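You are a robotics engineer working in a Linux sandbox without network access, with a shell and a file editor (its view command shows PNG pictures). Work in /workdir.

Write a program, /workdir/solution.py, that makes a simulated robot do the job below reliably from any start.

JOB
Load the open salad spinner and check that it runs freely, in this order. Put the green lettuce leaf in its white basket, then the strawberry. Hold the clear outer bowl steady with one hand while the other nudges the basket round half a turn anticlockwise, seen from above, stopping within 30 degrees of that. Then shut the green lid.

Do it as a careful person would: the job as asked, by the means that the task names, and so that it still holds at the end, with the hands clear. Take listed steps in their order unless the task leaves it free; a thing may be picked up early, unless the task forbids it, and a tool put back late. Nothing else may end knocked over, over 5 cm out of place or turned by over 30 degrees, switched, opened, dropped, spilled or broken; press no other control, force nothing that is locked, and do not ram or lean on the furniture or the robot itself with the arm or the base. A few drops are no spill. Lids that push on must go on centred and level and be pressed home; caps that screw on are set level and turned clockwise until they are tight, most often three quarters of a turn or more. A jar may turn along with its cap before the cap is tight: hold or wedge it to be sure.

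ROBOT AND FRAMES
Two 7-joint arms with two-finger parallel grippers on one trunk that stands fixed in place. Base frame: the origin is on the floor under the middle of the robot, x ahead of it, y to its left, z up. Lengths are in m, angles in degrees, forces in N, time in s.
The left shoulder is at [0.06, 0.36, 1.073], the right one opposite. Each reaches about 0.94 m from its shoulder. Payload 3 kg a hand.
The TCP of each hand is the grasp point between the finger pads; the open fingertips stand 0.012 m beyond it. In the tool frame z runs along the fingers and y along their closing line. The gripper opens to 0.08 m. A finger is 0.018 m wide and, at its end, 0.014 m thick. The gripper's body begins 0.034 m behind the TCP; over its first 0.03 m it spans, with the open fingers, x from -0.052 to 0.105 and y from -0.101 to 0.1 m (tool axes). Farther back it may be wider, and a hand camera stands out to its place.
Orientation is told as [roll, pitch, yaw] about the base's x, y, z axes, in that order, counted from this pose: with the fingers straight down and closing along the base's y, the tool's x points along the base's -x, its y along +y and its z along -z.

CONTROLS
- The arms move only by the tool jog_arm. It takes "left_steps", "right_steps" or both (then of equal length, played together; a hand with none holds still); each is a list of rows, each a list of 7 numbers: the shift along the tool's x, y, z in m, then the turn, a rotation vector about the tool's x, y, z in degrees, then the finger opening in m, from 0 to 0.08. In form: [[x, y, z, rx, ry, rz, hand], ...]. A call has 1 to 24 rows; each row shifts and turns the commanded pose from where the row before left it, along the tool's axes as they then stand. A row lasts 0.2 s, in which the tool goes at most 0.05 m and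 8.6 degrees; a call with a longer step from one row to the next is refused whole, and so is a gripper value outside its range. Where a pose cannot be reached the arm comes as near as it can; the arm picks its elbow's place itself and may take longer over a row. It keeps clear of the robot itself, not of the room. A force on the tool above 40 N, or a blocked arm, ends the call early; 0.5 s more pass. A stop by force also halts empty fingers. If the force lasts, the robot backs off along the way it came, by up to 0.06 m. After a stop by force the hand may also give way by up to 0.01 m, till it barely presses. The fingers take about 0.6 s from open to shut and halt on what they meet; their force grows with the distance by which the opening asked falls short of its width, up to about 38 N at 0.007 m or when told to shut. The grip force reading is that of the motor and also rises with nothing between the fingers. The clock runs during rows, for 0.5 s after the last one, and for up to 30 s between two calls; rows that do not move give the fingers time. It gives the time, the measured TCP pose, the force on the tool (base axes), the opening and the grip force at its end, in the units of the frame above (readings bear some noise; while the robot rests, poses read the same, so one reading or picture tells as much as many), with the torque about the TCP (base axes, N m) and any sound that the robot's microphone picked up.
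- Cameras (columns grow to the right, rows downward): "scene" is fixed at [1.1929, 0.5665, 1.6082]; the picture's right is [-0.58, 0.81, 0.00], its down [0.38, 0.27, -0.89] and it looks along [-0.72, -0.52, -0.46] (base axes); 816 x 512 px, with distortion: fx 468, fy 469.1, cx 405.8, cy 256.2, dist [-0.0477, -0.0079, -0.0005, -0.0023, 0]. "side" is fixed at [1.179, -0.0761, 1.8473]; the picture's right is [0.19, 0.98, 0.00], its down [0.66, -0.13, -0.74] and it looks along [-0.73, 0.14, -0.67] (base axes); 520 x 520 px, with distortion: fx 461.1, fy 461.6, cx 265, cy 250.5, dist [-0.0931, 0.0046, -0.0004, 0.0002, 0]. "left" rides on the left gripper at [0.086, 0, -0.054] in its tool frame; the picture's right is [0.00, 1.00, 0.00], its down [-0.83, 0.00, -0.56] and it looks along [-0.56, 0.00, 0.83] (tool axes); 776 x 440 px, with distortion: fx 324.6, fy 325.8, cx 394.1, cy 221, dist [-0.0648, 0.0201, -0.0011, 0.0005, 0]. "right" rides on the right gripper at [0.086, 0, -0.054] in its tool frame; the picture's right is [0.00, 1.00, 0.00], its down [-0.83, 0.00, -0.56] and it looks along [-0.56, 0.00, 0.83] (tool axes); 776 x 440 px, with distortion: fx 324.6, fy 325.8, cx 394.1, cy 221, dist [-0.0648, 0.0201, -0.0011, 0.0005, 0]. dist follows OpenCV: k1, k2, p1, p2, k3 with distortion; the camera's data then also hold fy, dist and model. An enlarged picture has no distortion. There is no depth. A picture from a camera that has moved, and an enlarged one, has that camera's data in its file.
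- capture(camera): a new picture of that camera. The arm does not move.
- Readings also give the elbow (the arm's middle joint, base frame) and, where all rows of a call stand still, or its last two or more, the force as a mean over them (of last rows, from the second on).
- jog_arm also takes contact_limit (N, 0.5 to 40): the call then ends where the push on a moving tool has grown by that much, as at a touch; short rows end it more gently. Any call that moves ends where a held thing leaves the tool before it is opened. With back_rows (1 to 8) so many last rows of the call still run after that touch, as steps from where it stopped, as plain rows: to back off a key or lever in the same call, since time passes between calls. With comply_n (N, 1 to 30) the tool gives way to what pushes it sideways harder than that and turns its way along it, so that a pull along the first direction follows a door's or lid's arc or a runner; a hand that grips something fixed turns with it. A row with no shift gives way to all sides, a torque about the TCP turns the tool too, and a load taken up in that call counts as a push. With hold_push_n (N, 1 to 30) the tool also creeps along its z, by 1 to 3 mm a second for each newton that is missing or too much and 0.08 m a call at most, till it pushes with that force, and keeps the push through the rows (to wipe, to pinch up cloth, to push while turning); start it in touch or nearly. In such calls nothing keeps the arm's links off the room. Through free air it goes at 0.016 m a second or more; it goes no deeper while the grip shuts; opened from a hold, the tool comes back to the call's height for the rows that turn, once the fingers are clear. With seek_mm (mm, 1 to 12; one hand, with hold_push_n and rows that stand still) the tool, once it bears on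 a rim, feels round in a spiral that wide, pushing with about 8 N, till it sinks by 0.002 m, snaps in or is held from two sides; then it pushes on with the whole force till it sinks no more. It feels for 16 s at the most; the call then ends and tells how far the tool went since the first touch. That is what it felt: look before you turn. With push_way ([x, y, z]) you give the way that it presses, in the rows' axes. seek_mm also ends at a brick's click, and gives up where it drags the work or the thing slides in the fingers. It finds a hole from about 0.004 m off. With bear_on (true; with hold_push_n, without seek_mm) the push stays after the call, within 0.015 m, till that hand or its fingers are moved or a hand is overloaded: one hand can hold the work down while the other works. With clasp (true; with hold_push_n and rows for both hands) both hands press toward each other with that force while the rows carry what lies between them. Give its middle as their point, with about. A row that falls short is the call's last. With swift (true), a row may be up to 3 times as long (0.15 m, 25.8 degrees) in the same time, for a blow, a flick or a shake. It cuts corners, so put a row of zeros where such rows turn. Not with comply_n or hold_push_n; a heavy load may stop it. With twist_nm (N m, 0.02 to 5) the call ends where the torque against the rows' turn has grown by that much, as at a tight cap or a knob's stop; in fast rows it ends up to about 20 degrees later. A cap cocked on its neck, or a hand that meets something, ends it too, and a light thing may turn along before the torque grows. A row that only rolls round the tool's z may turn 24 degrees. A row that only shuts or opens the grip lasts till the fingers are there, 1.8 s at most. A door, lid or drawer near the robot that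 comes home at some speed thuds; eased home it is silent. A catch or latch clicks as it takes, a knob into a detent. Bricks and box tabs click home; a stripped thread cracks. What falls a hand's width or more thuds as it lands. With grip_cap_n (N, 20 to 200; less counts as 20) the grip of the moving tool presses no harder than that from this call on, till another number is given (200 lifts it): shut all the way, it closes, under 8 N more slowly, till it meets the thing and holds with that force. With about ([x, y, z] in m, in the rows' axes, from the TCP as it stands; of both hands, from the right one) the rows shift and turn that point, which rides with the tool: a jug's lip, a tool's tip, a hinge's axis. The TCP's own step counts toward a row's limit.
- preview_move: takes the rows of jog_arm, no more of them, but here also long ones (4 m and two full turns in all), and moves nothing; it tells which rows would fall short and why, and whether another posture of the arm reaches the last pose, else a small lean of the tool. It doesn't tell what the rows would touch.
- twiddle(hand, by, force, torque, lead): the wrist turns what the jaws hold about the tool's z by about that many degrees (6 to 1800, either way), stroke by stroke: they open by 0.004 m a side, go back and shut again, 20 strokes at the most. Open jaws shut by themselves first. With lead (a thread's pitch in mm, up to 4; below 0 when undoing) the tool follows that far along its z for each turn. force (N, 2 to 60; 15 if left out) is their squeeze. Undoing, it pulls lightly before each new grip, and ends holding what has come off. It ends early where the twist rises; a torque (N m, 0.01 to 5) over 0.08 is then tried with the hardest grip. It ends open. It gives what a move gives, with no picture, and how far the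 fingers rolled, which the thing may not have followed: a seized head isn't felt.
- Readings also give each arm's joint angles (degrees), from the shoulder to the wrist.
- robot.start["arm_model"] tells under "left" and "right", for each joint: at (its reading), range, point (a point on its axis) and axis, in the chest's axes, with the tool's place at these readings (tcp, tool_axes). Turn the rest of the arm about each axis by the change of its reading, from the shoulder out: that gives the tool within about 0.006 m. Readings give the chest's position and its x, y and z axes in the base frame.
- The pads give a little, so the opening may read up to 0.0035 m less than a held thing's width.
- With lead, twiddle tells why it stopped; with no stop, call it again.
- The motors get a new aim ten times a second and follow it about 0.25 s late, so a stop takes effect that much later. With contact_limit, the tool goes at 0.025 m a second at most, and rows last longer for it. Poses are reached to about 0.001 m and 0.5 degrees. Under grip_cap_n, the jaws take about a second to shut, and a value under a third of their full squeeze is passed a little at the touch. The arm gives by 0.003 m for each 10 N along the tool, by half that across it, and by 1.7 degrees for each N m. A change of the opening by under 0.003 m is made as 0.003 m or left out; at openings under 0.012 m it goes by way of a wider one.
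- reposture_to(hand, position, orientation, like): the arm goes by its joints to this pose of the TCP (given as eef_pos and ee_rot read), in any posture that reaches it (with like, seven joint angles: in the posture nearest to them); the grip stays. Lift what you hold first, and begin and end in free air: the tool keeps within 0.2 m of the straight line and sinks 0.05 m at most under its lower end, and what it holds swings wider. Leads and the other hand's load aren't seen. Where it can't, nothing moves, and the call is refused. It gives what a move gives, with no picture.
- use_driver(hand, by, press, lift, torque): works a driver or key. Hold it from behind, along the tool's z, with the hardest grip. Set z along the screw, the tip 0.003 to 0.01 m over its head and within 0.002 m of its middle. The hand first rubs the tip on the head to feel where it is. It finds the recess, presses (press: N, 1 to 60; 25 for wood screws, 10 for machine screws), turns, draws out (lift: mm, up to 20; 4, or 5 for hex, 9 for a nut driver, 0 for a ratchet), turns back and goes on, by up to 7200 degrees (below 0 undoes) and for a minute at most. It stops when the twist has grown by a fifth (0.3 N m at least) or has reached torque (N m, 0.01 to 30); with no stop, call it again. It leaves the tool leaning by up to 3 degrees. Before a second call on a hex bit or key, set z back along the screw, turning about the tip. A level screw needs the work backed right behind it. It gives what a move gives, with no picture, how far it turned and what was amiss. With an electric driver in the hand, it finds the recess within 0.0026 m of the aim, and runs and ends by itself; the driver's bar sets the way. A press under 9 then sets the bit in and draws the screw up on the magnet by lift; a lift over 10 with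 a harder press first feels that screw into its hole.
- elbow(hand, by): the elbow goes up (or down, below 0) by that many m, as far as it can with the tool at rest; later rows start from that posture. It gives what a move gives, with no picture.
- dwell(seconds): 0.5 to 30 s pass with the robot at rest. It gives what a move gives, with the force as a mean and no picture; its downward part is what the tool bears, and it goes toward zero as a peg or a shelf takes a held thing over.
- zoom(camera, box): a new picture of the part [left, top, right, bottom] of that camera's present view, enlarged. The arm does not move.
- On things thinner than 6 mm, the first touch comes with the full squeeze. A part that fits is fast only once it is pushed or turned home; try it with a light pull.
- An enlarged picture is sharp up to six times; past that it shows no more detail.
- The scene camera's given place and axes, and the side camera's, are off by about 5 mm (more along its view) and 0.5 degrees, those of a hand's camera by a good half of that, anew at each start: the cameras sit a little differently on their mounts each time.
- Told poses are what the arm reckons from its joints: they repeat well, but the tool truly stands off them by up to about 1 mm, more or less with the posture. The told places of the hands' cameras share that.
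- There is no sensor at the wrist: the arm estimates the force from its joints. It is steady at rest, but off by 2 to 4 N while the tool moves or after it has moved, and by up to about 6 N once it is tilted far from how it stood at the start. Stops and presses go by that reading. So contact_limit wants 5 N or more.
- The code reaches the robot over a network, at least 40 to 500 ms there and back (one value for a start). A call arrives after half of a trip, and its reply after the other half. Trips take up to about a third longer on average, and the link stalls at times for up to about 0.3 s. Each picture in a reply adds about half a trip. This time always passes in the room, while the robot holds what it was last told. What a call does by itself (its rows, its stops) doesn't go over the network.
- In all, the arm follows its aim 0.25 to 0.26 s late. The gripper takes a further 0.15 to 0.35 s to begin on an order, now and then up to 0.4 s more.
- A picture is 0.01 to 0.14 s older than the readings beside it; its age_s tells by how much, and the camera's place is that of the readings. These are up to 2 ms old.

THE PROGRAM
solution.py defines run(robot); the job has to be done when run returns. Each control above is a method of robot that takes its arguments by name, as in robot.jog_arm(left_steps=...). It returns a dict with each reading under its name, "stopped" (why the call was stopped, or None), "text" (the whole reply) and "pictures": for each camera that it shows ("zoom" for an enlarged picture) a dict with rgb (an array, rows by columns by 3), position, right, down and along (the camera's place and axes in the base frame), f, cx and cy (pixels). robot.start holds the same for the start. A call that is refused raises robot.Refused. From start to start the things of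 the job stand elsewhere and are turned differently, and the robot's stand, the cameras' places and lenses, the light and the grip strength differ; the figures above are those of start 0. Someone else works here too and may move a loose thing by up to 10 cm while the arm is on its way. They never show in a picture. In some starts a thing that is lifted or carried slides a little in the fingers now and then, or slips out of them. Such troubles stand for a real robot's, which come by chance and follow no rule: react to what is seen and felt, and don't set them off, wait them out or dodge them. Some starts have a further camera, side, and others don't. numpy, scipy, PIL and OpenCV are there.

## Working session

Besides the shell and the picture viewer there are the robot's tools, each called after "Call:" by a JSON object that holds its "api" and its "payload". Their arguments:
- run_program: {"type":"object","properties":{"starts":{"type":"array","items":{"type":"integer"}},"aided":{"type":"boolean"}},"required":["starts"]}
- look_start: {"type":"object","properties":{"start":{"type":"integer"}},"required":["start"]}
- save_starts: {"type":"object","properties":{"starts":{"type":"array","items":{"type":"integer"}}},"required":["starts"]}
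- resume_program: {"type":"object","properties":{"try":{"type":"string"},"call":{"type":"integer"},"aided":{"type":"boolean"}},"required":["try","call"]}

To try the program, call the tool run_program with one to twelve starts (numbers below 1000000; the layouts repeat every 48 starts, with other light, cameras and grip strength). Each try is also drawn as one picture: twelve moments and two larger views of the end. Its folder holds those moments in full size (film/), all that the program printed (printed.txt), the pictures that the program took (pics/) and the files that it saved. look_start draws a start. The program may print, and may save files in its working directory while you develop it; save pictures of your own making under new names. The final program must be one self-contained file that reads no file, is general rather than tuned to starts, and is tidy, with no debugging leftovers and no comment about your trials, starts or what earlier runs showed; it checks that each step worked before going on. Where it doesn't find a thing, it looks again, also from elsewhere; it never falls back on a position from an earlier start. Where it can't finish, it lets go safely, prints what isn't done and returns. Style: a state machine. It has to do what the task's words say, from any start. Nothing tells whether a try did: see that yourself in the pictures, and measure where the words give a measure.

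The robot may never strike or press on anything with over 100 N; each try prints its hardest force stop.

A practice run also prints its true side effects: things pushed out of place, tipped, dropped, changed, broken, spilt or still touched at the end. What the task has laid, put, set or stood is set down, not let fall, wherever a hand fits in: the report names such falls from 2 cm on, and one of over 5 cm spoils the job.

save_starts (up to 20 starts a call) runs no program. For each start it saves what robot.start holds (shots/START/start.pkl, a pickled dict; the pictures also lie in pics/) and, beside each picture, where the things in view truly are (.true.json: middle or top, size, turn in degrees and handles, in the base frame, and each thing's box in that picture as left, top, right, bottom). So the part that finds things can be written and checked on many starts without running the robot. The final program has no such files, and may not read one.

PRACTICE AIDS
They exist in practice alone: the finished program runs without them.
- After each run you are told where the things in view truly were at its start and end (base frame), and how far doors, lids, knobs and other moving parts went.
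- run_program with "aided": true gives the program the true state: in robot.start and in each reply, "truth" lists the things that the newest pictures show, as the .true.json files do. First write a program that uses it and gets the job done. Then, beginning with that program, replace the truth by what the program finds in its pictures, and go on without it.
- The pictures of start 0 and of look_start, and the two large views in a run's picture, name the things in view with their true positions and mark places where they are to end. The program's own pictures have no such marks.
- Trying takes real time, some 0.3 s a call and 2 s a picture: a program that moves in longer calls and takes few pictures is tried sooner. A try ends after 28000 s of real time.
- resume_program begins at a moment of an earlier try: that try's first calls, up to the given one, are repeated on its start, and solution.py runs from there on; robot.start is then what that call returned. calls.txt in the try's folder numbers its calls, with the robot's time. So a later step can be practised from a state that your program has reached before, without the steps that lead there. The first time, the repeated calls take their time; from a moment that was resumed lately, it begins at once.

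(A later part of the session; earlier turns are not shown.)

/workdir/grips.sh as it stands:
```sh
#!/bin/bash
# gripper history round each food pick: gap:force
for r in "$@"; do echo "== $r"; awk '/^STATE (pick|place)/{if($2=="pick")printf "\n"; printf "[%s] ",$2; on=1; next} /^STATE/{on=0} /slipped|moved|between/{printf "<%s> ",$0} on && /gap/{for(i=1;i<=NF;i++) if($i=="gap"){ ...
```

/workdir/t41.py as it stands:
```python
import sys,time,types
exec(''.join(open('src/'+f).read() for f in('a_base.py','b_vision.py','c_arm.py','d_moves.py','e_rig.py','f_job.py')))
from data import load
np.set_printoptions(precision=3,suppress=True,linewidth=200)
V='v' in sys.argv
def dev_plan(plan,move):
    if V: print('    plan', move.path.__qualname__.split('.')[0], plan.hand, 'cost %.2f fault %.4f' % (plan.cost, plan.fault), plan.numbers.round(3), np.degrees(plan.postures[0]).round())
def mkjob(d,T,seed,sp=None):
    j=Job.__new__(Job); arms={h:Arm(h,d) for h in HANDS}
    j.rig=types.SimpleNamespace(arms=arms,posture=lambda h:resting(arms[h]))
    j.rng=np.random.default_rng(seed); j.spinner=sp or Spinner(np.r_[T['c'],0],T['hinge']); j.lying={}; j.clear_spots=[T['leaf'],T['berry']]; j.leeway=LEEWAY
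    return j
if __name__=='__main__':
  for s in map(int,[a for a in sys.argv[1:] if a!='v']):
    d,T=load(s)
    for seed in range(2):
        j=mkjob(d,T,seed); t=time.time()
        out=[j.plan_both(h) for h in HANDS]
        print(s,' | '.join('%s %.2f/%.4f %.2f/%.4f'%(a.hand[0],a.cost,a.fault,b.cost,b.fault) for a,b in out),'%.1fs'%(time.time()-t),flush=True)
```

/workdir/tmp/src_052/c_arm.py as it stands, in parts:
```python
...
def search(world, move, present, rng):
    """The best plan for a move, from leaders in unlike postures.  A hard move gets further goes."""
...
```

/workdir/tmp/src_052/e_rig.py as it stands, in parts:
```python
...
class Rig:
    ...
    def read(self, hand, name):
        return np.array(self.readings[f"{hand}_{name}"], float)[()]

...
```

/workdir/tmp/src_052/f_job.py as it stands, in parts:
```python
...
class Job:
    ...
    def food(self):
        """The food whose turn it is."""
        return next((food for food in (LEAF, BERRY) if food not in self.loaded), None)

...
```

```bash
cd /workdir; cp tmp/final_052.py solution.py; head -150 runs/054_start493/printed.txt | cut -c1-170 | grep -v repost | head -130
```

```text
        truth leaf ([0.805, -0.265, 0.904], 96.0, 0) | strawberry ([0.683, 0.195, 0.914], 88.0, 0) | spinner ([0.781, -0.072, 0.964], -177.0, 0) | basket -0.0 | lid 105.0
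STATE survey 0.0
    spinner score 2.74
    spinner [ 0.777  -0.0683] -86.3 ERR [-4.  -3.3] 0.3
    food lettuce leaf [ 0.7933 -0.2673] -3 w 3.14 eyes 4 ERR [-11.7  -2.3] -9
    food strawberry [0.6859 0.1941] 0 w 4.19 eyes 4 ERR [ 2.9 -0.9] 2
STATE pick 0.0
    plan grasping right cost 9.13 fault 0.0006 [-2.866  0.924  0.    -0.007  0.014  0.001  0.015] [ -31.   26.   35.  107. -155.   -0.  -44.]
    plan placing right cost 2.45 fault 0.0006 [-3.184  0.358  0.283  0.002 -0.001  0.967] [  13.   35.   19.   67.  -37.   73. -137.]
    plan grasping left cost 13.80 fault 0.0655 [-3.6    0.993  0.    -0.004  0.039  0.031  0.03 ] [  54.   66.  -22.   52.   -7.   10. -148.]
        12.6 right jog_ar at [ 0.491  -0.2373  1.4009] off [0.  0.1 0.1] F [-1.4 -1.  -0.6] gap 0.0799/0.0800 0.0 N 
    food lettuce leaf [ 0.7975 -0.2664] 7 w 0.84 eyes 1 ERR [-7.5 -1.4] 1
    plan grasping right cost 7.59 fault 0.0016 [-3.047  0.937  0.    -0.008  0.001  0.001  0.01 ] [ -41.   28.   44.  111. -150.    4.  -52.]
    food lettuce leaf [ 0.7979 -0.2661] 7 w 0.84 eyes 1 ERR [-7.1 -1.1] 1
    plan grasping right cost 7.55 fault 0.0017 [-3.047  0.937  0.    -0.008  0.001  0.001  0.01 ] [ -41.   28.   44.  111. -150.    4.  -52.]
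        27.0 right jog_ar at [ 0.7583 -0.2738  0.9363] off [-0.1 -0.1 -0. ] F [-0.6 -0.7  2.3] gap 0.0799/0.0800 0.2 N 
    food lettuce leaf [ 0.7966 -0.2666] 7 w 0.84 eyes 1 ERR [-8.4 -1.6] 1
        29.4 right jog_ar at [ 0.786  -0.2676  0.9151] off [ 0.   0.2 -0.5] F [-0.4 -1.2  2.5] gap 0.0799/0.0800 0.1 N 
        31.3 right jog_ar at [ 0.7861 -0.2675  0.9151] off [ 0.1  0.3 -0.5] F [-0.7 -1.5  1.9] gap 0.0552/0.0555 0.0 N 
        32.6 right jog_ar at [ 0.7861 -0.2675  0.9151] off [ 0.1  0.3 -0.5] F [-0.6 -1.6  1.9] gap 0.0521/0.0526 0.0 N 
        33.9 right jog_ar at [ 0.7861 -0.2675  0.9151] off [ 0.1  0.3 -0.5] F [-0.6 -1.6  2. ] gap 0.0492/0.0495 0.0 N 
        35.4 right jog_ar at [ 0.7861 -0.2675  0.9151] off [ 0.1  0.3 -0.5] F [-0.6 -1.6  2.1] gap 0.0540/0.0542 0.2 N 
        36.7 right jog_ar at [ 0.7861 -0.2675  0.9151] off [ 0.1  0.3 -0.5] F [-0.5 -1.5  2. ] gap 0.0511/0.0514 0.1 N 
        38.0 right jog_ar at [ 0.7861 -0.2675  0.9151] off [ 0.1  0.3 -0.5] F [-0.7 -1.6  1.9] gap 0.0480/0.0485 0.0 N 
        39.5 right jog_ar at [ 0.7861 -0.2675  0.9151] off [ 0.1  0.3 -0.5] F [-0.5 -1.6  1.9] gap 0.0530/0.0530 0.0 N 
        40.8 right jog_ar at [ 0.7861 -0.2675  0.9151] off [ 0.1  0.3 -0.5] F [-0.5 -1.5  2. ] gap 0.0502/0.0504 0.0 N 
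        42.1 right jog_ar at [ 0.7861 -0.2675  0.9151] off [ 0.1  0.3 -0.5] F [-0.6 -1.5  1.9] gap 0.0470/0.0476 0.1 N 
        43.6 right jog_ar at [ 0.7861 -0.2675  0.9151] off [ 0.1  0.3 -0.5] F [-0.5 -1.5  1.9] gap 0.0521/0.0520 0.0 N 
        45.0 right jog_ar at [ 0.7861 -0.2675  0.9151] off [ 0.1  0.3 -0.5] F [-0.5 -1.5  2. ] gap 0.0492/0.0495 0.0 N 
        46.3 right jog_ar at [ 0.7861 -0.2675  0.9151] off [ 0.1  0.3 -0.5] F [-0.6 -1.5  1.9] gap 0.0461/0.0466 0.1 N 
        48.0 right jog_ar at [ 0.7861 -0.2675  0.9151] off [ 0.1  0.3 -0.5] F [-0.7 -1.6  2. ] gap 0.0511/0.0511 0.2 N 
        49.4 right jog_ar at [ 0.7861 -0.2675  0.9151] off [ 0.1  0.3 -0.5] F [-0.6 -1.6  1.9] gap 0.0480/0.0485 0.0 N 
        50.8 right jog_ar at [ 0.7861 -0.2675  0.9151] off [ 0.1  0.3 -0.5] F [-0.6 -1.5  2. ] gap 0.0451/0.0454 0.1 N 
        52.4 right jog_ar at [ 0.7861 -0.2675  0.9151] off [ 0.1  0.3 -0.5] F [-0.6 -1.6  1.8] gap 0.0502/0.0501 0.0 N 
        53.7 right jog_ar at [ 0.7861 -0.2675  0.9151] off [ 0.1  0.3 -0.5] F [-0.5 -1.5  2. ] gap 0.0470/0.0476 0.1 N 
        55.5 right jog_ar at [ 0.7861 -0.2675  0.9151] off [ 0.1  0.3 -0.5] F [-0.6 -1.5  1.9] gap 0.0442/0.0444 0.1 N 
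        57.2 right jog_ar at [ 0.7861 -0.2675  0.9151] off [ 0.1  0.3 -0.5] F [-0.6 -1.5  1.9] gap 0.0492/0.0492 0.1 N 
        58.5 right jog_ar at [ 0.7861 -0.2675  0.9151] off [ 0.1  0.3 -0.5] F [-0.6 -1.5  1.9] gap 0.0461/0.0466 0.0 N 
        59.8 right jog_ar at [ 0.7861 -0.2675  0.9151] off [ 0.1  0.3 -0.5] F [-0.6 -1.6  1.9] gap 0.0432/0.0435 0.1 N 
        61.4 right jog_ar at [ 0.7861 -0.2675  0.9151] off [ 0.1  0.3 -0.5] F [-0.6 -1.6  1.8] gap 0.0480/0.0482 0.1 N 
        62.7 right jog_ar at [ 0.7861 -0.2675  0.9151] off [ 0.1  0.3 -0.5] F [-0.6 -1.5  1.8] gap 0.0451/0.0454 0.0 N 
        64.0 right jog_ar at [ 0.7861 -0.2675  0.9151] off [ 0.1  0.3 -0.5] F [-0.6 -1.5  1.9] gap 0.0420/0.0425 0.0 N 
        65.7 right jog_ar at [ 0.7861 -0.2675  0.9151] off [ 0.1  0.3 -0.5] F [-0.6 -1.5  1.9] gap 0.0470/0.0470 0.1 N 
        67.0 right jog_ar at [ 0.7861 -0.2675  0.9151] off [ 0.1  0.3 -0.5] F [-0.6 -1.5  1.9] gap 0.0442/0.0444 0.1 N 
        68.3 right jog_ar at [ 0.7861 -0.2675  0.9151] off [ 0.1  0.3 -0.5] F [-0.6 -1.5  1.8] gap 0.0410/0.0416 0.0 N 
        70.0 right jog_ar at [ 0.7861 -0.2675  0.9151] off [ 0.1  0.3 -0.5] F [-0.6 -1.5  1.9] gap 0.0461/0.0460 0.1 N 
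        71.3 right jog_ar at [ 0.7861 -0.2675  0.9151] off [ 0.1  0.3 -0.5] F [-0.6 -1.6  1.9] gap 0.0432/0.0435 0.1 N 
        72.6 right jog_ar at [ 0.7861 -0.2675  0.9151] off [ 0.1  0.3 -0.5] F [-0.6 -1.6  1.9] gap 0.0401/0.0406 0.1 N 
        74.1 right jog_ar at [ 0.7861 -0.2675  0.9151] off [ 0.1  0.3 -0.5] F [-0.6 -1.5  1.9] gap 0.0451/0.0451 0.0 N 
        75.4 right jog_ar at [ 0.7861 -0.2675  0.9151] off [ 0.1  0.3 -0.5] F [-0.6 -1.6  1.8] gap 0.0420/0.0425 0.0 N 
        76.7 right jog_ar at [ 0.7861 -0.2675  0.9151] off [ 0.1  0.3 -0.5] F [-0.7 -1.6  1.9] gap 0.0391/0.0394 0.1 N 
        78.4 right jog_ar at [ 0.7861 -0.2675  0.9151] off [ 0.1  0.3 -0.5] F [-0.6 -1.5  1.9] gap 0.0442/0.0441 0.1 N 
        79.7 right jog_ar at [ 0.7861 -0.2675  0.9151] off [ 0.1  0.3 -0.5] F [-0.6 -1.5  1.9] gap 0.0410/0.0416 0.1 N 
        81.0 right jog_ar at [ 0.7861 -0.2675  0.9151] off [ 0.1  0.3 -0.5] F [-0.7 -1.6  1.8] gap 0.0382/0.0384 0.2 N 
        82.6 right jog_ar at [ 0.7861 -0.2675  0.9152] off [ 0.1  0.3 -0.4] F [-0.6 -1.6  1.8] gap 0.0432/0.0432 0.0 N 
        83.9 right jog_ar at [ 0.7861 -0.2675  0.9152] off [ 0.1  0.3 -0.4] F [-0.6 -1.5  1.9] gap 0.0403/0.0406 0.1 N 
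        85.2 right jog_ar at [ 0.786  -0.2675  0.9152] off [ 0.   0.3 -0.4] F [-0.7 -1.5  2. ] gap 0.0372/0.0377 0.2 N 
        86.7 right jog_ar at [ 0.786  -0.2675  0.9152] off [ 0.   0.3 -0.4] F [-0.7 -1.5  1.9] gap 0.0422/0.0422 0.1 N 
        88.0 right jog_ar at [ 0.786  -0.2675  0.9152] off [ 0.   0.3 -0.4] F [-0.7 -1.4  1.9] gap 0.0391/0.0396 0.1 N 
        89.3 right jog_ar at [ 0.786  -0.2675  0.9152] off [ 0.   0.3 -0.4] F [-0.6 -1.6  1.9] gap 0.0362/0.0365 0.1 N 
        90.8 right jog_ar at [ 0.786  -0.2675  0.9152] off [ 0.   0.3 -0.4] F [-0.7 -1.5  1.9] gap 0.0413/0.0412 0.1 N 
        92.1 right jog_ar at [ 0.786  -0.2675  0.9152] off [ 0.   0.3 -0.4] F [-0.6 -1.5  1.9] gap 0.0382/0.0387 0.0 N 
        93.4 right jog_ar at [ 0.786  -0.2675  0.9152] off [ 0.   0.3 -0.4] F [-0.7 -1.4  2. ] gap 0.0353/0.0356 0.1 N 
        95.3 right jog_ar at [ 0.786  -0.2675  0.9153] off [ 0.   0.3 -0.3] F [-0.6 -1.5  1.9] gap 0.0403/0.0403 0.1 N 
        96.6 right jog_ar at [ 0.786  -0.2675  0.9152] off [ 0.   0.3 -0.4] F [-0.7 -1.5  1.9] gap 0.0372/0.0377 0.0 N 
        97.9 right jog_ar at [ 0.786  -0.2675  0.9153] off [ 0.   0.3 -0.3] F [-0.8 -1.5  2. ] gap 0.0343/0.0346 0.1 N 
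        99.4 right jog_ar at [ 0.786  -0.2674  0.9153] off [ 0.   0.4 -0.3] F [-0.6 -1.5  1.9] gap 0.0394/0.0393 0.1 N 
       100.7 right jog_ar at [ 0.786  -0.2675  0.9153] off [ 0.   0.3 -0.3] F [-0.7 -1.6  1.8] gap 0.0365/0.0368 0.0 N 
       102.0 right jog_ar at [ 0.786  -0.2674  0.9153] off [ 0.   0.4 -0.3] F [-0.7 -1.5  1.8] gap 0.0334/0.0339 0.1 N 
       103.5 right jog_ar at [ 0.786  -0.2675  0.9153] off [ 0.   0.3 -0.3] F [-0.7 -1.6  1.9] gap 0.0384/0.0384 0.1 N 
       105.0 right jog_ar at [ 0.786  -0.2674  0.9153] off [ 0.   0.4 -0.3] F [-0.8 -1.5  2. ] gap 0.0355/0.0358 0.1 N 
       106.4 right jog_ar at [ 0.786  -0.2675  0.9153] off [ 0.   0.3 -0.3] F [-0.7 -1.6  2. ] gap 0.0324/0.0329 0.2 N 
       107.9 right jog_ar at [ 0.786  -0.2674  0.9154] off [ 0.   0.4 -0.2] F [-0.8 -1.6  2. ] gap 0.0374/0.0374 0.1 N 
       109.2 right jog_ar at [ 0.786  -0.2674  0.9154] off [ 0.   0.4 -0.2] F [-0.7 -1.5  2. ] gap 0.0343/0.0348 0.0 N 
       110.5 right jog_ar at [ 0.786  -0.2674  0.9154] off [ 0.   0.4 -0.2] F [-0.7 -1.5  2.1] gap 0.0314/0.0317 0.5 N 
        forces 0.5 0.3
       113.3 right jog_ar at [ 0.786  -0.2674  0.9154] off [ 0.   0.4 -0.2] F [-0.6 -1.5  1.9] gap 0.0365/0.0364 0.1 N 
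       114.7 right jog_ar at [ 0.786  -0.2674  0.9154] off [ 0.   0.4 -0.2] F [-0.7 -1.5  2. ] gap 0.0334/0.0339 0.0 N 
       116.0 right jog_ar at [ 0.786  -0.2675  0.9155] off [ 0.   0.3 -0.1] F [-0.8 -1.4  2.1] gap 0.0305/0.0308 0.1 N 
pick: the lettuce leaf is not between the fingers
STATE recover 116.0
       117.7 right jog_ar at [ 0.786  -0.2674  0.9155] off [ 0.   0.4 -0.1] F [-0.8 -1.5  1.8] gap 0.0425/0.0425 0.0 N 
       120.3 right jog_ar at [ 0.7083 -0.2862  0.9748] off [ 0.2 -0.6 -0.8] F [ 0.5 -0.2  1.2] gap 0.0425/0.0425 0.1 N 
        truth leaf ([0.826, -0.266, 0.904], 83.0, 0)
STATE survey 120.3
    spinner score 1.17
    spinner [ 0.7853 -0.0588] -86.8 ERR [4.3 6.2] -0.2
    spinner score 1.55
    spinner [ 0.777  -0.0683] -86.3 ERR [-4.  -3.3] 0.3
    food lettuce leaf [ 0.8193 -0.2653] -6 w 3.18 eyes 3 ERR [-6.7  0.7] 1
    food strawberry [0.6854 0.1988] 0 w 2.75 eyes 4 ERR [2.4 3.8] 2
STATE pick 134.6
    plan grasping right cost 13.27 fault 0.0068 [-2.808  1.01   0.    -0.008 -0.017  0.064  0.013] [ -62.   49.   62.  110. -148.   11.  -78.]
    plan grasping left cost 9.95 fault 0.0877 [-0.27  -0.941  0.    -0.002  0.002  0.056  0.   ] [ 50.  54. -20.  72. -28.   5.  50.]
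pick: the lettuce leaf is out of reach
STATE recover 134.6
STATE survey 134.6
    spinner score 1.69
    spinner [ 0.777  -0.0683] -86.3 ERR [-4.  -3.3] 0.3
    food lettuce leaf [ 0.8176 -0.2643] -4 w 3.12 eyes 3 ERR [-8.4  1.7] 3
    food strawberry [0.6859 0.1986] 0 w 2.41 eyes 3 ERR [2.9 3.6] 2
STATE pick 134.6
    plan grasping right cost 15.38 fault 0.0050 [ 0.55  -0.601  0.    -0.008  0.024 -0.011  0.015] [-39.  28.  44. 117.  -9.  11. -23.]
    plan grasping left cost 12.93 fault 0.0872 [-0.482 -0.845  0.    -0.002  0.058 -0.01   0.01 ] [ 52.  55. -15.  75.  -1.   3.  18.]
pick: the lettuce leaf is out of reach
STATE recover 134.6
STATE survey 134.6
    spinner score 1.49
    spinner [ 0.777  -0.0683] -86.3 ERR [-4.  -3.3] 0.3
    food lettuce leaf [ 0.8177 -0.2643] -4 w 3.11 eyes 3 ERR [-8.3  1.7] 3
    food strawberry [0.6857 0.1988] 0 w 2.38 eyes 3 ERR [2.7 3.8] 2
STATE pick 134.6
    plan grasping right cost 16.26 fault 0.0050 [ 0.545 -0.602  0.    -0.008  0.043  0.038  0.042] [-39.  31.  44. 120. -34.   7.   0.]
    plan grasping left cost 11.44 fault 0.0844 [-0.349 -0.971  0.    -0.004 -0.042  0.021  0.014] [ 51.  63. -23.  54.  -7.  12.  32.]
pick: the lettuce leaf is out of reach
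STATE recover 134.6
STATE survey 134.6
    spinner score 1.78
    spinner [ 0.777  -0.0683] -86.3 ERR [-4.  -3.3] 0.3
    food lettuce leaf [ 0.8177 -0.2644] -4 w 3.14 eyes 3 ERR [-8.3  1.6] 3
    food strawberry [0.6859 0.1987] 0 w 2.39 eyes 3 ERR [2.9 3.7] 2
STATE pick 134.6
    plan grasping right cost 21.43 fault 0.0050 [ 0.549 -0.602  0.    -0.008  0.024 -0.07   0.044] [-41.  38.  43. 107. -18.  15. -22.]
    plan grasping left cost 13.58 fault 0.0859 [-0.455 -0.989  0.    -0.004 -0.023 -0.021  0.023] [ 47.  65. -13.  53. -18.   8.  34.]
pick: the lettuce leaf is out of reach
STATE recover 134.6
STATE survey 134.6
    spinner score 1.75
    spinner [ 0.777  -0.0683] -86.3 ERR [-4.  -3.3] 0.3
    food lettuce leaf [ 0.8175 -0.2642] -4 w 3.11 eyes 3 ERR [-8.5  1.8] 3
```

```bash
cd /workdir; grep -E "plan grasping|^pick|food lettuce|truth.*leaf" runs/054_start510/printed.txt | cut -c1-190 | head -50; ./grips.sh runs/054_start510 runs/054_start501 runs/054_start496 runs/054_start487 | cut -c1-700
```

```text
        truth leaf ([0.79, -0.352, 0.904], -174.0, 0) | strawberry ([0.661, 0.288, 0.914], 158.0, 0) | spinner ([0.626, -0.133, 0.964], -177.0, 0) | basket 0.0 | lid 105.0
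    food lettuce leaf [ 0.7981 -0.343 ] -68 w 1.86 eyes 3 ERR [8.1 9. ] 16
    plan grasping right cost 12.10 fault 0.0093 [ 2.982 -0.319  0.    -0.008  0.019  0.07   0.04 ] [-59.  82.  94.  84. -65.  91. -76.]
    plan grasping left cost 8.35 fault 0.1324 [ 0.023 -0.919  0.    -0.004 -0.01   0.021  0.035] [ 23.  59.  29.  67.   9.  13. -49.]
pick: the lettuce leaf is out of reach
    food lettuce leaf [ 0.7978 -0.3424] -68 w 1.90 eyes 3 ERR [7.8 9.6] 16
    plan grasping right cost 8.83 fault 0.0021 [-0.051  0.331  0.    -0.004  0.002 -0.04   0.03 ] [-49.  79.  92.  71. -61.  94.  95.]
    plan grasping left cost 8.82 fault 0.1285 [-0.027 -1.019  0.    -0.002 -0.048  0.013  0.015] [ 36.  88.  38.   9.   2.  34. -49.]
    food lettuce leaf [ 0.7926 -0.3646] -83 w 0.84 eyes 1 ERR [  2.6 -12.6] 1
    plan grasping right cost 7.38 fault 0.0001 [ 0.223  0.273  0.    -0.001  0.006 -0.018  0.026] [-46.  75.  88.  66. -60.  94.  91.]
    food lettuce leaf [ 0.7922 -0.3641] -83 w 0.84 eyes 1 ERR [  2.2 -12.1] 1
    plan grasping right cost 7.41 fault 0.0003 [ 0.223  0.273  0.    -0.001  0.006 -0.018  0.026] [-46.  72.  83.  66. -55.  91.  90.]
    food lettuce leaf [ 0.792  -0.3655] -83 w 0.83 eyes 1 ERR [  2.  -13.5] 1
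pick: stopped in row 2 (right hand): the force on the tool changed by as much as was asked; the commanded pose now lies on the row's line, as far along as the tool got
    food lettuce leaf [ 0.7922 -0.3643] -83 w 2.69 eyes 3 ERR [  2.2 -12.3] 1
    plan grasping right cost 129.44 fault 0.0051 [-1.147  0.947  0.    -0.008 -0.038 -0.033  0.038] [ -60.   45.   48.  121.  -70.  -15. -169.]
    plan grasping left cost 13.60 fault 0.1424 [-2.957  1.218  0.    -0.008 -0.002  0.014  0.026] [ 27.  90.  64.  28.  -2.  22. 110.]
pick: the lettuce leaf is out of reach
    food lettuce leaf [ 0.7922 -0.3643] -83 w 2.72 eyes 3 ERR [  2.2 -12.3] 1
    plan grasping right cost 75.27 fault 0.0020 [-1.056  0.944  0.    -0.008 -0.038  0.001  0.037] [ -76.   65.   66.  119.  -59.    5. -200.]
    plan grasping left cost 9.79 fault 0.1502 [ 0.325 -0.854  0.    -0.001 -0.018  0.035  0.01 ] [ 32.  70.  21.  42.   8.  20. -39.]
    food lettuce leaf [ 0.794  -0.3603] -83 w 0.80 eyes 1 ERR [ 4.  -8.3] 1
    plan grasping right cost 66.70 fault 0.0025 [-1.035  0.951  0.    -0.007 -0.037  0.003  0.037] [ -80.   80.   74.  115.  -77.   17. -192.]
    food lettuce leaf [ 0.7935 -0.3605] -83 w 0.81 eyes 1 ERR [ 3.5 -8.5] 1
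    plan grasping right cost 66.60 fault 0.0025 [-1.035  0.951  0.    -0.007 -0.037  0.003  0.037] [ -80.   79.   73.  116.  -75.   16. -193.]
    food lettuce leaf [ 0.7918 -0.3615] -83 w 0.83 eyes 1 ERR [ 1.8 -9.5] 1
pick: the lettuce leaf is not between the fingers
        truth leaf ([0.815, -0.325, 0.904], 147.0, 0)
    food lettuce leaf [ 0.8127 -0.3306] 57 w 2.58 eyes 3 ERR [-2.3 -5.6] 0
    plan grasping right cost 11.21 fault 0.0016 [-3.459  0.938  0.     0.003 -0.037  0.009  0.034] [ -74.   77.   73.  111.  -70.   16. -196.]
    plan grasping left cost 44.75 fault 0.1430 [-2.206 -1.222  0.     0.006 -0.04  -0.07   0.032] [ 26.  79.  51.  41.  15.  12. -70.]
    food lettuce leaf [ 0.8115 -0.3313] 57 w 0.82 eyes 1 ERR [-3.5 -6.3] 0
    plan grasping right cost 11.16 fault 0.0019 [-3.459  0.938  0.     0.003 -0.037  0.009  0.034] [ -75.   78.   73.  111.  -72.   17. -196.]
    food lettuce leaf [ 0.8102 -0.3325] 57 w 0.84 eyes 1 ERR [-4.8 -7.5] 0
        truth leaf ([0.662, -0.132, 1.102], 24.0, 39)
        truth leaf ([0.662, -0.132, 0.951], 24.0, 39)
        truth leaf ([0.665, -0.126, 0.92], 36.0, 0)
    plan grasping left cost 0.40 fault 0.0000 [ 0.277  0.017 -0.003  0.     0.004 -0.001  0.003] [-18.  14.  27. 108.  -6.  60.  27.]
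    plan grasping left cost 0.79 fault 0.0000 [ 3.003  0.388  0.028  0.    -0.005  0.004  0.003] [ -6.   9.  23. 118. -32.  52. -82.]
    plan grasping left cost 0.61 fault 0.0000 [ 3.003  0.388  0.028  0.    -0.005  0.004  0.003] [ -7.   9.  24. 118. -32.  52. -82.]
        truth leaf ([0.587, -0.125, 0.92], -144.0, 0) | strawberry ([0.609, -0.095, 0.93], 123.0, 0) | basket 179.8
        truth leaf ([0.587, -0.126, 0.92], -144.0, 0) | strawberry ([0.609, -0.096, 0.93], 123.0, 0) | spinner ([0.626, -0.134, 0.964], -178.0, 0) | basket 180.2 | lid 104.9
        truth leaf ([0.587, -0.125, 0.92], -144.0, 0) | strawberry ([0.61, -0.094, 0.93], 122.0, 0) | spinner ([0.627, -0.133, 0.964], -178.0, 0) | basket 180.5 | lid 11.6
        truth leaf ([0.587, -0.124, 0.92], -144.0, 0) | strawberry ([0.609, -0.094, 0.93], 122.0, 0) | spinner ([0.626, -0.132, 0.964], -178.0, 0) | basket 180.4 | lid -0.0
        truth leaf ([0.587, -0.125, 0.92], -144.0, 0)
== runs/054_start510

[pick] 
[pick] 
[pick] 
[pick] 41.3:0.9 46.4:0.0 43.3:0.1 40.2:0.2 45.2:0.1 42.1:0.1 39.4:0.1 44.5:0.1 41.3:0.1 38.2:0.2 43.3:0.0 40.2:0.1 37.4:0.0 42.1:0.0 39.4:0.0 36.3:0.0 41.3:0.1 38.2:0.1 35.5:0.4 40.2:0.0 37.4:0.1 34.3:0.1 39.4:0.2 36.3:0.1 33.5:0.2 38.2:0.0 35.5:0.1 32.4:0.1 37.4:0.0 34.3:0.1 31.6:0.1 36.3:0.1 33.5:0.0 30.4:0.1 <pick: the lettuce leaf is not between the fingers> 
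[pick] 41.7:0.3 46.4:0.1 43.7:0.0 41.0:0.9 41.0:0.8 [place] r41.0:1.2 r41.0:0.9 r41.0:1.0 r41.0:1.0 41.0:1.6 
[pick] 29.3:0.9 34.3:0.0 31.2:0.0 28.9:1.4 33.5:0.1 30.8:0.0 28.1:2.0 28.1:1.7 [place] r28.1:1.7 r28.5:1.4 28.5:1.8 40.2:0.0 40.2:0.0 
== runs/054_start501

[pick] 43.2:0.4 48.3:0.0 45.1:0.0 42.7:1.4 47.8:0.1 44.8:0.1 42.4:1.6 42.4:1.7 [place] r42.4:1.8 r42.4:1.9 42.4:1.8 
[pick] 34.6:0.9 39.4:0.1 36.5:0.1 34.0:1.6 34.0:1.5 [place] r34.0:1.0 r34.0:1.6 r34.0:1.5 r34.0:1.4 r34.0:1.5 r34.0:0.8 r34.0:0.9 r34.0:1.5 34.0:0.9 45.9:0.0 45.9:0.1 
== runs/054_start496

[pick] 43.2:0.8 48.3:0.2 45.4:0.0 42.6:1.7 42.9:1.6 [place] r42.9:1.7 r42.9:1.5 42.9:1.4 
[pick] 29.8:0.8 34.9:0.2 31.7:0.2 29.4:1.1 29.4:1.1 [place] r29.4:1.5 r29.4:1.8 29.4:1.6 41.3:0.0 41.3:0.0 
== runs/054_start487

[pick] 43.0:0.6 48.2:0.1 45.1:0.1 42.6:1.1 47.5:0.0 44.5:0.0 42.1:1.9 42.1:1.8 [place] r42.1:1.8 r42.1:1.9 r42.1:2.0 r42.1:1.7 42.1:1.5 
[pick] 29.3:0.5 34.2:0.1 31.4:0.1 28.6:1.4 28.8:1.6 [place] r28.8:1.6 r28.8:2.0 r28.8:1.5 28.8:0.8 40.8:0.0 40.8:0.0 
```

```bash
cd /workdir; cat > tmp/leafstat.py <<'E'
import glob,re,numpy as np
rows=[]
for f in sorted(glob.glob('runs/0[3-9]*/printed.txt')):
    L=open(f).read().split('\n')
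    state=None; plan=None; food=None; truth=None; gaps=[]; pos=None
    def flush(res):
        if plan is not None and food and food[0]=='lettuce' and gaps:
            rows.append((f.split('/')[1],plan,food[1],truth0,pos,gaps[-1],res))
    for l in L:
        m=re.search(r'truth leaf \(\[(.*?)\], (\S+), ',l)
        if m: truth=[float(x) for x in m.group(1).split(',')]+[float(m.group(2))]
        if l.startswith('STATE'):
            if state=='pick': flush(l.split()[1])
            state=l.split()[1]; plan=None; gaps=[]; food=None
        if state!='pick': continue
        m=re.search(r'plan grasping \w+ cost (\S+) fault (\S+) \[(.*?)\]',l)
        if m: plan=[float(x) for x in m.group(3).split()]
        m=re.search(r'food (\w+).*\] (\S+) w',l)
        if m: food=(m.group(1),float(m.group(2))); truth0=truth
        m=re.search(r'jog_ar at \[(.*?)\].* gap (\S+)/(\S+) (\S+) N',l)
        if m and float(m.group(2))<0.06:
            p=[float(x) for x in m.group(1).split()]
            if p[2]<0.925: pos=p; gaps.append((float(m.group(2)),float(m.group(4))))
for r,plan,axis,t,pos,g,res in sorted(rows,key=lambda r:abs(r[1][1])):
    if t is None or abs(plan[1])<0.35: continue
    yaw=np.radians(axis)+plan[0]; pitch=plan[1]
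    way=-np.array([np.cos(yaw),np.sin(yaw)])*np.sign(pitch)
    s=abs(pitch)
    corner=np.array(pos[:2])+way*(0.0115*np.sin(s)-0.009*np.cos(s))
    a=np.radians(t[3]+90); ax=np.array([np.cos(a),np.sin(a)])
    print('%-14s pitch %3.0f askew %4.0f shift %5.1f  corner along(true axis) %6.1f  facing %5.2f  low z %.1f gap %.1f F %.1f -> %s'%(r,np.degrees(pitch),np.degrees((plan[0]+np.pi/2)%np.pi-np.pi/2),plan[3]*1000,1000*(corner-t[:2])@ax,way@ax,1000*(pos[2]-0.9-0.0115*np.cos(s)-0.009*np.sin(s)),g[0]*1000,g[1],res))
E
python tmp/leafstat.py
```

```text
036_start13    pitch -32 askew   15 shift  -4.0  corner along(true axis)    6.5  facing -0.91  low z 1.1 gap 40.8 F 1.7 -> place
039_start13    pitch -32 askew   16 shift  -4.0  corner along(true axis)    5.8  facing -0.91  low z 1.8 gap 40.8 F 1.7 -> place
047_start109   pitch -34 askew   16 shift  -8.0  corner along(true axis)    5.3  facing -0.93  low z 1.1 gap 40.8 F 1.1 -> place
043_start54    pitch -34 askew    9 shift  -6.0  corner along(true axis)    8.0  facing  0.89  low z 1.0 gap 41.0 F 1.6 -> place
032_start2     pitch  36 askew  -10 shift  -0.0  corner along(true axis)    8.7  facing  0.98  low z 2.1 gap 42.6 F 0.9 -> place
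043_start50    pitch  36 askew   -9 shift  -0.0  corner along(true axis)    7.6  facing  0.98  low z 1.3 gap 41.0 F 2.1 -> place
051_start30    pitch  48 askew  -53 shift  -6.0  corner along(true axis)    3.4  facing -0.62  low z 1.4 gap 30.2 F 0.2 -> recover
032_start6     pitch  52 askew   40 shift   5.0  corner along(true axis)   17.5  facing  0.76  low z 1.8 gap 41.3 F 1.1 -> place
051_start30    pitch  53 askew  -21 shift  -1.0  corner along(true axis)    8.6  facing -0.94  low z 1.4 gap 41.2 F 1.5 -> place
054_start493   pitch  54 askew    5 shift  -8.0  corner along(true axis)   15.2  facing -0.99  low z 1.4 gap 30.5 F 0.1 -> recover
054_start510   pitch  54 askew  -18 shift   3.0  corner along(true axis)    4.1  facing -0.95  low z 1.2 gap 41.0 F 0.9 -> place
054_start510   pitch  54 askew  -59 shift  -7.0  corner along(true axis)    1.5  facing -0.53  low z 2.0 gap 30.4 F 0.1 -> recover
```

```bash
cd /workdir; ls; ls tmp/*.py; ls shots | tr '\n' ' '; nproc; ls -t tmp/*.py | head -5 | xargs -n1 head -40
```

```text
build.py
data.py
devlib.py
ed1.py
ed2.py
exp.py
exp2.py
exp3.py
exp4.py
exp5.py
geo.py
grips.sh
mkexp.py
pics
runs
shots
show.sh
show_truth.py
solution.py
src
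start0
sub.py
t1.py
t10.py
t11.py
t12.py
t13.py
t14.py
t15.py
t16.py
t17.py
t18.py
t19.py
t2.py
t20.py
t21.py
t22.py
t3.py
t30.py
t31.py
t32.py
t33.py
t34.py
t35.py
t36.py
t37.py
t38.py
t39.py
t4.py
t40.py
t41.py
t42.py
t43.py
t44.py
t45.py
t46.py
t47.py
t48.py
t5.py
t6.py
t7.py
t8.py
t9.py
tmp
tmp/dev_040.py
tmp/dev_042.py
tmp/dev_043.py
tmp/dev_047.py
tmp/final_048.py
tmp/final_052.py
tmp/leafstat.py
tmp/old_solution.py
tmp/sheet52.py
0 1 10 11 12 13 14 15 16 17 18 19 2 20 21 22 23 24 25 26 27 28 29 3 30 31 32 33 34 35 4 5 6 7 8 9 2
import glob,re,numpy as np
rows=[]
for f in sorted(glob.glob('runs/0[3-9]*/printed.txt')):
    L=open(f).read().split('\n')
    state=None; plan=None; food=None; truth=None; gaps=[]; pos=None
    def flush(res):
        if plan is not None and food and food[0]=='lettuce' and gaps:
            rows.append((f.split('/')[1],plan,food[1],truth0,pos,gaps[-1],res))
    for l in L:
        m=re.search(r'truth leaf \(\[(.*?)\], (\S+), ',l)
        if m: truth=[float(x) for x in m.group(1).split(',')]+[float(m.group(2))]
        if l.startswith('STATE'):
            if state=='pick': flush(l.split()[1])
            state=l.split()[1]; plan=None; gaps=[]; food=None
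        if state!='pick': continue
        m=re.search(r'plan grasping \w+ cost (\S+) fault (\S+) \[(.*?)\]',l)
        if m: plan=[float(x) for x in m.group(3).split()]
        m=re.search(r'food (\w+).*\] (\S+) w',l)
        if m: food=(m.group(1),float(m.group(2))); truth0=truth
        m=re.search(r'jog_ar at \[(.*?)\].* gap (\S+)/(\S+) (\S+) N',l)
        if m and float(m.group(2))<0.06:
            p=[float(x) for x in m.group(1).split()]
            if p[2]<0.925: pos=p; gaps.append((float(m.group(2)),float(m.group(4))))
for r,plan,axis,t,pos,g,res in sorted(rows,key=lambda r:abs(r[1][1])):
    if t is None or abs(plan[1])<0.35: continue
    yaw=np.radians(axis)+plan[0]; pitch=plan[1]
    way=-np.array([np.cos(yaw),np.sin(yaw)])*np.sign(pitch)
    s=abs(pitch)
    corner=np.array(pos[:2])+way*(0.0115*np.sin(s)-0.009*np.cos(s))
    a=np.radians(t[3]+90); ax=np.array([np.cos(a),np.sin(a)])
    print('%-14s pitch %3.0f askew %4.0f shift %5.1f  corner along(true axis) %6.1f  facing %5.2f  low z %.1f gap %.1f F %.1f -> %s'%(r,np.degrees(pitch),np.degrees((plan[0]+np.pi/2)%np.pi-np.pi/2),plan[3]*1000,1000*(corner-t[:2])@ax,way@ax,1000*(pos[2]-0.9-0.0115*np.cos(s)-0.009*np.sin(s)),g[0]*1000,g[1],res))
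import glob, os, sys
from PIL import Image, ImageDraw
ks=[int(a) for a in sys.argv[2:]]
W,H=388,220
sheet=Image.new('RGB',(W*5,H*len(ks)))
for r,k in enumerate(ks):
    fs=sorted(glob.glob(f'runs/052_start{k}/pics/*.png'))
    i=max(j for j,f in enumerate(fs) if f.endswith('_scene.png'))
    before=[f for f in fs[:i]][-4:]
    for c,f in enumerate(before+[fs[-1]]):
        im=Image.open(f).convert('RGB').resize((W,H))
        d=ImageDraw.Draw(im); d.rectangle([0,0,130,12],fill='black'); d.text((2,0),f'{k} {os.path.basename(f)}',fill='yellow')
        sheet.paste(im,(c*W,r*H))
sheet.save(sys.argv[1])
"""Load a salad spinner, turn its basket half a turn while holding the bowl, and shut the lid.

The job is a state machine (class Job).  It rests on a model of the spinner that is fitted to the
pictures, and on a model of the arms with which every move is checked before it is made.
Lengths are in metres and angles in radians, unless a name or a comment says otherwise.
"""
from collections import Counter
from dataclasses import dataclass, replace

import cv2
import numpy as np
from scipy.ndimage import map_coordinates
from scipy.sparse.csgraph import dijkstra
from scipy.spatial.distance import cdist
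from scipy.spatial.transform import Rotation

HANDS = ("left", "right")
X, Y, Z = IDENTITY = np.eye(3)
FINGERS_DOWN = np.diag([-1.0, 1.0, -1.0])
rad = np.radians

# Heights in the base frame and sizes of the things.
COUNTER_Z = 0.900
FLOOR_Z = 0.916                       # the basket's floor
RING_R, RING_Z = 0.1045, 1.0133       # the middle of the basket's top ring
RING_TOP = 1.015
RIM_R, RIM_Z = 0.120, 1.020           # the middle of the bowl's wall, at its rim
WALL_LEAN, FLAT = rad(11.8), rad(30)  # the wall is made of twelve flats, with a corner at the hinge
HINGE_R, HINGE_Z = 0.135, 1.026
LID_R, LID_HALF, LID_OPEN = 0.125, 0.005, rad(105)
TAB_END, TAB_WIDTH = 0.283, 0.050     # the lid's tab: its end from the hinge, and its width
FINGERTIP, FINGER_HALF = 0.0115, 0.009


@dataclass(frozen=True)
class Food:
    name: str
    length: float
    width: float
    height: float
"""Load a salad spinner, turn its basket half a turn while holding the bowl, and shut the lid.

The job is a state machine (class Job).  It rests on a model of the spinner that is fitted to the
pictures, and on a model of the arms with which every move is checked before it is made.
Lengths are in metres and angles in radians, unless a name or a comment says otherwise.
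"""
from collections import Counter
from dataclasses import dataclass, replace

import cv2
import numpy as np
from scipy.ndimage import map_coordinates
from scipy.sparse.csgraph import dijkstra
from scipy.spatial.distance import cdist
from scipy.spatial.transform import Rotation

HANDS = ("left", "right")
X, Y, Z = IDENTITY = np.eye(3)
FINGERS_DOWN = np.diag([-1.0, 1.0, -1.0])
rad = np.radians

# Heights in the base frame and sizes of the things.
COUNTER_Z = 0.900
FLOOR_Z = 0.916                       # the basket's floor
RING_R, RING_Z = 0.1045, 1.0133       # the middle of the basket's top ring
RING_TOP = 1.015
RIM_R, RIM_Z = 0.120, 1.020           # the middle of the bowl's wall, at its rim
WALL_LEAN, FLAT = rad(11.8), rad(30)  # the wall is made of twelve flats, with a corner at the hinge
HINGE_R, HINGE_Z = 0.135, 1.026
LID_R, LID_HALF, LID_OPEN = 0.125, 0.005, rad(105)
TAB_END, TAB_WIDTH = 0.283, 0.050     # the lid's tab: its end from the hinge, and its width
FINGERTIP, FINGER_HALF = 0.0115, 0.009


@dataclass(frozen=True)
class Food:
    name: str
    length: float
    width: float
    height: float
"""Load a salad spinner, turn its basket half a turn while holding the bowl, and shut the lid.

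The job is a state machine (class Job).  It rests on a model of the spinner that is fitted to the
pictures, and on a model of the arms with which every move is checked before it is made.
Lengths are in metres and angles in radians, unless a name or a comment says otherwise.
"""
from collections import Counter
from dataclasses import dataclass, replace

import cv2
import numpy as np
from scipy.ndimage import map_coordinates
from scipy.sparse.csgraph import dijkstra
from scipy.spatial.distance import cdist
from scipy.spatial.transform import Rotation

HANDS = ("left", "right")
X, Y, Z = IDENTITY = np.eye(3)
FINGERS_DOWN = np.diag([-1.0, 1.0, -1.0])
rad = np.radians

# Heights in the base frame and sizes of the things.
COUNTER_Z = 0.900
FLOOR_Z = 0.916                       # the basket's floor
RING_R, RING_Z = 0.1045, 1.0133       # the middle of the basket's top ring
RING_TOP = 1.015
RIM_R, RIM_Z = 0.120, 1.020           # the middle of the bowl's wall, at its rim
WALL_LEAN, FLAT = rad(11.8), rad(30)  # the wall is made of twelve flats, with a corner at the hinge
HINGE_R, HINGE_Z = 0.135, 1.026
LID_R, LID_HALF, LID_OPEN = 0.125, 0.005, rad(105)
TAB_END, TAB_WIDTH = 0.283, 0.050     # the lid's tab: its end from the hinge, and its width
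FINGERTIP, FINGER_HALF = 0.0115, 0.009


@dataclass(frozen=True)
class Food:
    name: str
    length: float
    width: float
    height: float
```

```bash
cd /workdir; cat devlib.py | head -60; echo ------; cat t48.py | head -60; echo -----; cat t45.py | head -50; cat shots/13/pics/000_scene.true.json 2>/dev/null | head -c 1500; ls shots/13 shots/13/pics
```

```text
import numpy as np, pickle
from scipy.spatial.transform import Rotation as Rot
R0=np.diag([-1.,1,-1])
def ori(rpy): return Rot.from_euler('xyz',rpy,degrees=True).as_matrix()@R0
def rot(axis,deg): a=np.array(axis,float); return Rot.from_rotvec(a/np.linalg.norm(a)*np.radians(deg)).as_matrix()
class Dev:
    def __init__(s,robot):
        s.r=robot; s.last=robot.start; s.shots=[]; s.log=[]; s.g={h:robot.start[h+'_finger_gap'] for h in('left','right')}
    def pose(s,h): return np.array(s.last[h+'_eef_pos']),ori(s.last[h+'_ee_rot'])
    def show(s,h,tag=''):
        r=s.last; print(tag,h,'t',r['time_s'],r[h+'_eef_pos'],r[h+'_ee_rot'],'F',r[h+'_wrist_force'],'gap',r[h+'_finger_gap'],r[h+'_grasp_force'],r['stopped'] or '', *[l for l in r['text'].split('\n') if 'sound' in l or 'hear' in l])
    def path(s,h,poses,g=None,step=0.04,astep=8,tag='',quiet=False,**kw):
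        if g is not None: s.g[h]=g
        p0,Ra=s.pose(h); rows=[]
        for p,R in poses:
            p=np.array(p,float); rv=Rot.from_matrix(Ra.T@R).as_rotvec()
            n=int(max(np.linalg.norm(p-p0)/step,np.degrees(np.linalg.norm(rv))/astep))+1
            for i in range(n):
                Ri=Ra@Rot.from_rotvec(rv*i/n).as_matrix()
                rows.append([float(x) for x in [*(Ri.T@(p-p0)/n),*np.degrees(rv/n),s.g[h]]])
            p0,Ra=p,R
        for i in range(0,len(rows),24):
            b=s.last; s.last=s.r.jog_arm(**{h+'_steps':rows[i:i+24]},**kw); s.log.append((h,b,rows[i:i+24],s.last))
            if s.last['stopped']: break
        if not quiet: s.show(h,tag)
        return s.last
    def go(s,h,p,R=None,g=None,**kw):
        return s.path(h,[(p,s.pose(h)[1] if R is None else R)],g,**kw)
    def grip(s,h,g,**kw):
        s.g[h]=g; s.last=s.r.jog_arm(**{h+'_steps':[[0,0,0,0,0,0,g]]*4},**kw); s.show(h,'grip %.4f'%g)
    def dwell(s,h,t=0.5): s.last=s.r.dwell(seconds=t); s.show(h,'dwell')
    def cap(s,c):
        r=s.r.capture(camera=c); s.shots.append((c,r,s.last)); return r
    def zoom(s,c,b):
        r=s.r.zoom(camera=c,box=b); s.shots.append(('zoom',r,s.last)); return r
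    def truth(s,c='scene',names=None):
        r=s.cap(c); th={t['name']+('T' if 'top' in t else ''):t for t in r['truth']}
        print('   truth',{k.replace('salad spinner','sp'):(t.get('now') if 'now' in t else (t.get('centre'),t.get('yaw'),t.get('tilt'))) for k,t in th.items() if 'top' not in t and('salad' in k or 'leaf' in k or 'straw' in k)})
        return th
    def save(s,f='explore.pkl'):
        strip=lambda r:{k:v for k,v in r.items() if k!='pictures'}
        pickle.dump(dict(shots=[(c,r,strip(l)) for c,r,l in s.shots],log=[(h,strip(b),r,strip(a)) for h,b,r,a in s.log],start=strip(s.r.start)),open(f,'wb'))
------
exec(open('t41.py').read().split("if __name__")[0])
import json
from PIL import Image
def dev_print(*a): pass
def pic(run,n):
    j=json.load(open(f'runs/{run}/pics/{n}.json')); j['rgb']=np.array(Image.open(f'runs/{run}/pics/{n}.png').convert('RGB')); return j
run='051_start76'
print(json.load(open(f'runs/{run}/pics/068_scene.json')).keys())
views=[View(pic(run,n),fixed=n.endswith(('scene','side'))) for n in('068_scene','069_side','070_left','071_right')]
known=Spinner(np.array([0.646,0.03,0]),rad(-136))
angles = np.linspace(0, LID_OPEN, 22)
for v in views: print(lid_score(v,known.centre,known.facing,angles).round(2))
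print(find_spinner(views,known))
ims=[Image.open(f'runs/{run}/pics/{n}.png') for n in('068_scene','069_side')]
c=Image.new('RGB',(sum(i.size[0] for i in ims),520)); x=0
for i in ims: c.paste(i,(x,0)); x+=i.size[0]
c.save('/workdir/tmp/v.png')
-----
exec(open('t41.py').read().split("if __name__")[0])
for s in map(int,[a for a in sys.argv[1:] if a!='v']):
    d,T=load(s); j=mkjob(d,T,0)
    for h in HANDS:
        w=j.world(h,resting(j.rig.arms[OTHER[h]])); mv=holding(j.spinner)
        for k in range(12):
            lo=wrap(k*FLAT); m=replace(mv,bounds=[(lo+.001,lo+FLAT-.001),*mv.bounds[1:]])
            if sample(w,m,j.rig.posture(h),j.rng,300)[0].fault>0.03: continue
            hold=j.plan(h,m)
            if not hold.usable: continue
            b=hold.positions[-1]-j.spinner.centre; out=[]
            for it in range(2):
                nudge=j.plan(OTHER[h],nudging(j.spinner),hold.postures[-1]); out.append((hold,nudge))
                if nudge.sound: break
                hold=j.plan(h,m,nudge.postures[[0,2,5]])
            print(h,'%4.0f'%np.degrees(np.arctan2(b[1],b[0])),' | '.join('%.2f/%.4f %.2f/%.4f'%(a.cost,a.fault,b.cost,b.fault) for a,b in out),hold.numbers,np.degrees(hold.postures[0]).round(),nudge.numbers,np.degrees(nudge.postures[0]).round(),flush=True)
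{"time_s": 0.0, "things": [{"name": "lettuce leaf", "centre": [0.805, -0.265, 0.904], "size": [0.044, 0.09, 0.009], "yaw": 96.0, "tilt": 0, "foot_top_z": [0.9, 0.909], "box": [282, 430, 311, 464]}, {"name": "salad spinner basket", "top": [0.781, -0.065, 0.916], "size": [0.12, 0.12], "yaw": -177.0}, {"name": "strawberry", "centre": [0.683, 0.195, 0.914], "size": [0.03, 0.034, 0.029], "yaw": 88.0, "tilt": 0, "foot_top_z": [0.9, 0.929], "box": [536, 402, 547, 421]}, {"name": "salad spinner", "centre": [0.781, -0.072, 0.964], "size": [0.25, 0.265, 0.128], "yaw": -177.0, "tilt": 0, "foot_top_z": [0.9, 1.028], "box": [324, 354, 474, 481]}, {"name": "salad spinner basket", "centre": [0.781, -0.065, 0.947], "moves": "turns", "axis": [0.0, 0.0, 1.0], "pivot": [0.781, -0.065, 0.92], "now": -0.0, "shut_open": [0.0, 360.0], "box": [344, 361, 464, 471]}, {"name": "salad spinner lid", "centre": [0.791, -0.238, 1.158], "handles": [[0.792, -0.27, 1.29]], "moves": "turns", "axis": [1.0, 0.06, 0.0], "pivot": [0.789, -0.2, 1.026], "now": 105.0, "shut_open": [0.0, 105.0], "box": [272, 239, 332, 396]}]}shots/13:
pics
start.pkl

shots/13/pics:
000_left.json
000_left.png
000_left.true.json
000_right.json
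000_right.png
000_right.true.json
000_scene.json
000_scene.png
000_scene.true.json
000_side.json
000_side.png
000_side.true.json
```

Call:
{"api": "save_starts", "payload": {"starts": [36,37,38,39,40,41,42,43,44,45,46,47,493,510]}}

```text
shots/36: start.pkl, pics/000_scene.true.json, pics/000_right.true.json, pics/000_left.true.json, pics/000_side.true.json
shots/37: start.pkl, pics/000_scene.true.json, pics/000_right.true.json, pics/000_left.true.json, pics/000_side.true.json
shots/38: start.pkl, pics/000_scene.true.json, pics/000_right.true.json, pics/000_left.true.json, pics/000_side.true.json
shots/39: start.pkl, pics/000_scene.true.json, pics/000_right.true.json, pics/000_left.true.json, pics/000_side.true.json
shots/40: start.pkl, pics/000_scene.true.json, pics/000_right.true.json, pics/000_left.true.json, pics/000_side.true.json
shots/41: start.pkl, pics/000_scene.true.json, pics/000_right.true.json, pics/000_left.true.json, pics/000_side.true.json
shots/42: start.pkl, pics/000_scene.true.json, pics/000_right.true.json, pics/000_left.true.json, pics/000_side.true.json
shots/43: start.pkl, pics/000_scene.true.json, pics/000_right.true.json, pics/000_left.true.json, pics/000_side.true.json
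shots/44: start.pkl, pics/000_scene.true.json, pics/000_right.true.json, pics/000_left.true.json, pics/000_side.true.json
shots/45: start.pkl, pics/000_scene.true.json, pics/000_right.true.json, pics/000_left.true.json, pics/000_side.true.json
shots/46: start.pkl, pics/000_scene.true.json, pics/000_right.true.json, pics/000_left.true.json, pics/000_side.true.json
shots/47: start.pkl, pics/000_scene.true.json, pics/000_right.true.json, pics/000_left.true.json, pics/000_side.true.json
shots/493: start.pkl, pics/000_scene.true.json, pics/000_right.true.json, pics/000_left.true.json, pics/000_side.true.json
shots/510: start.pkl, pics/000_scene.true.json, pics/000_right.true.json, pics/000_left.true.json, pics/000_side.true.json
```

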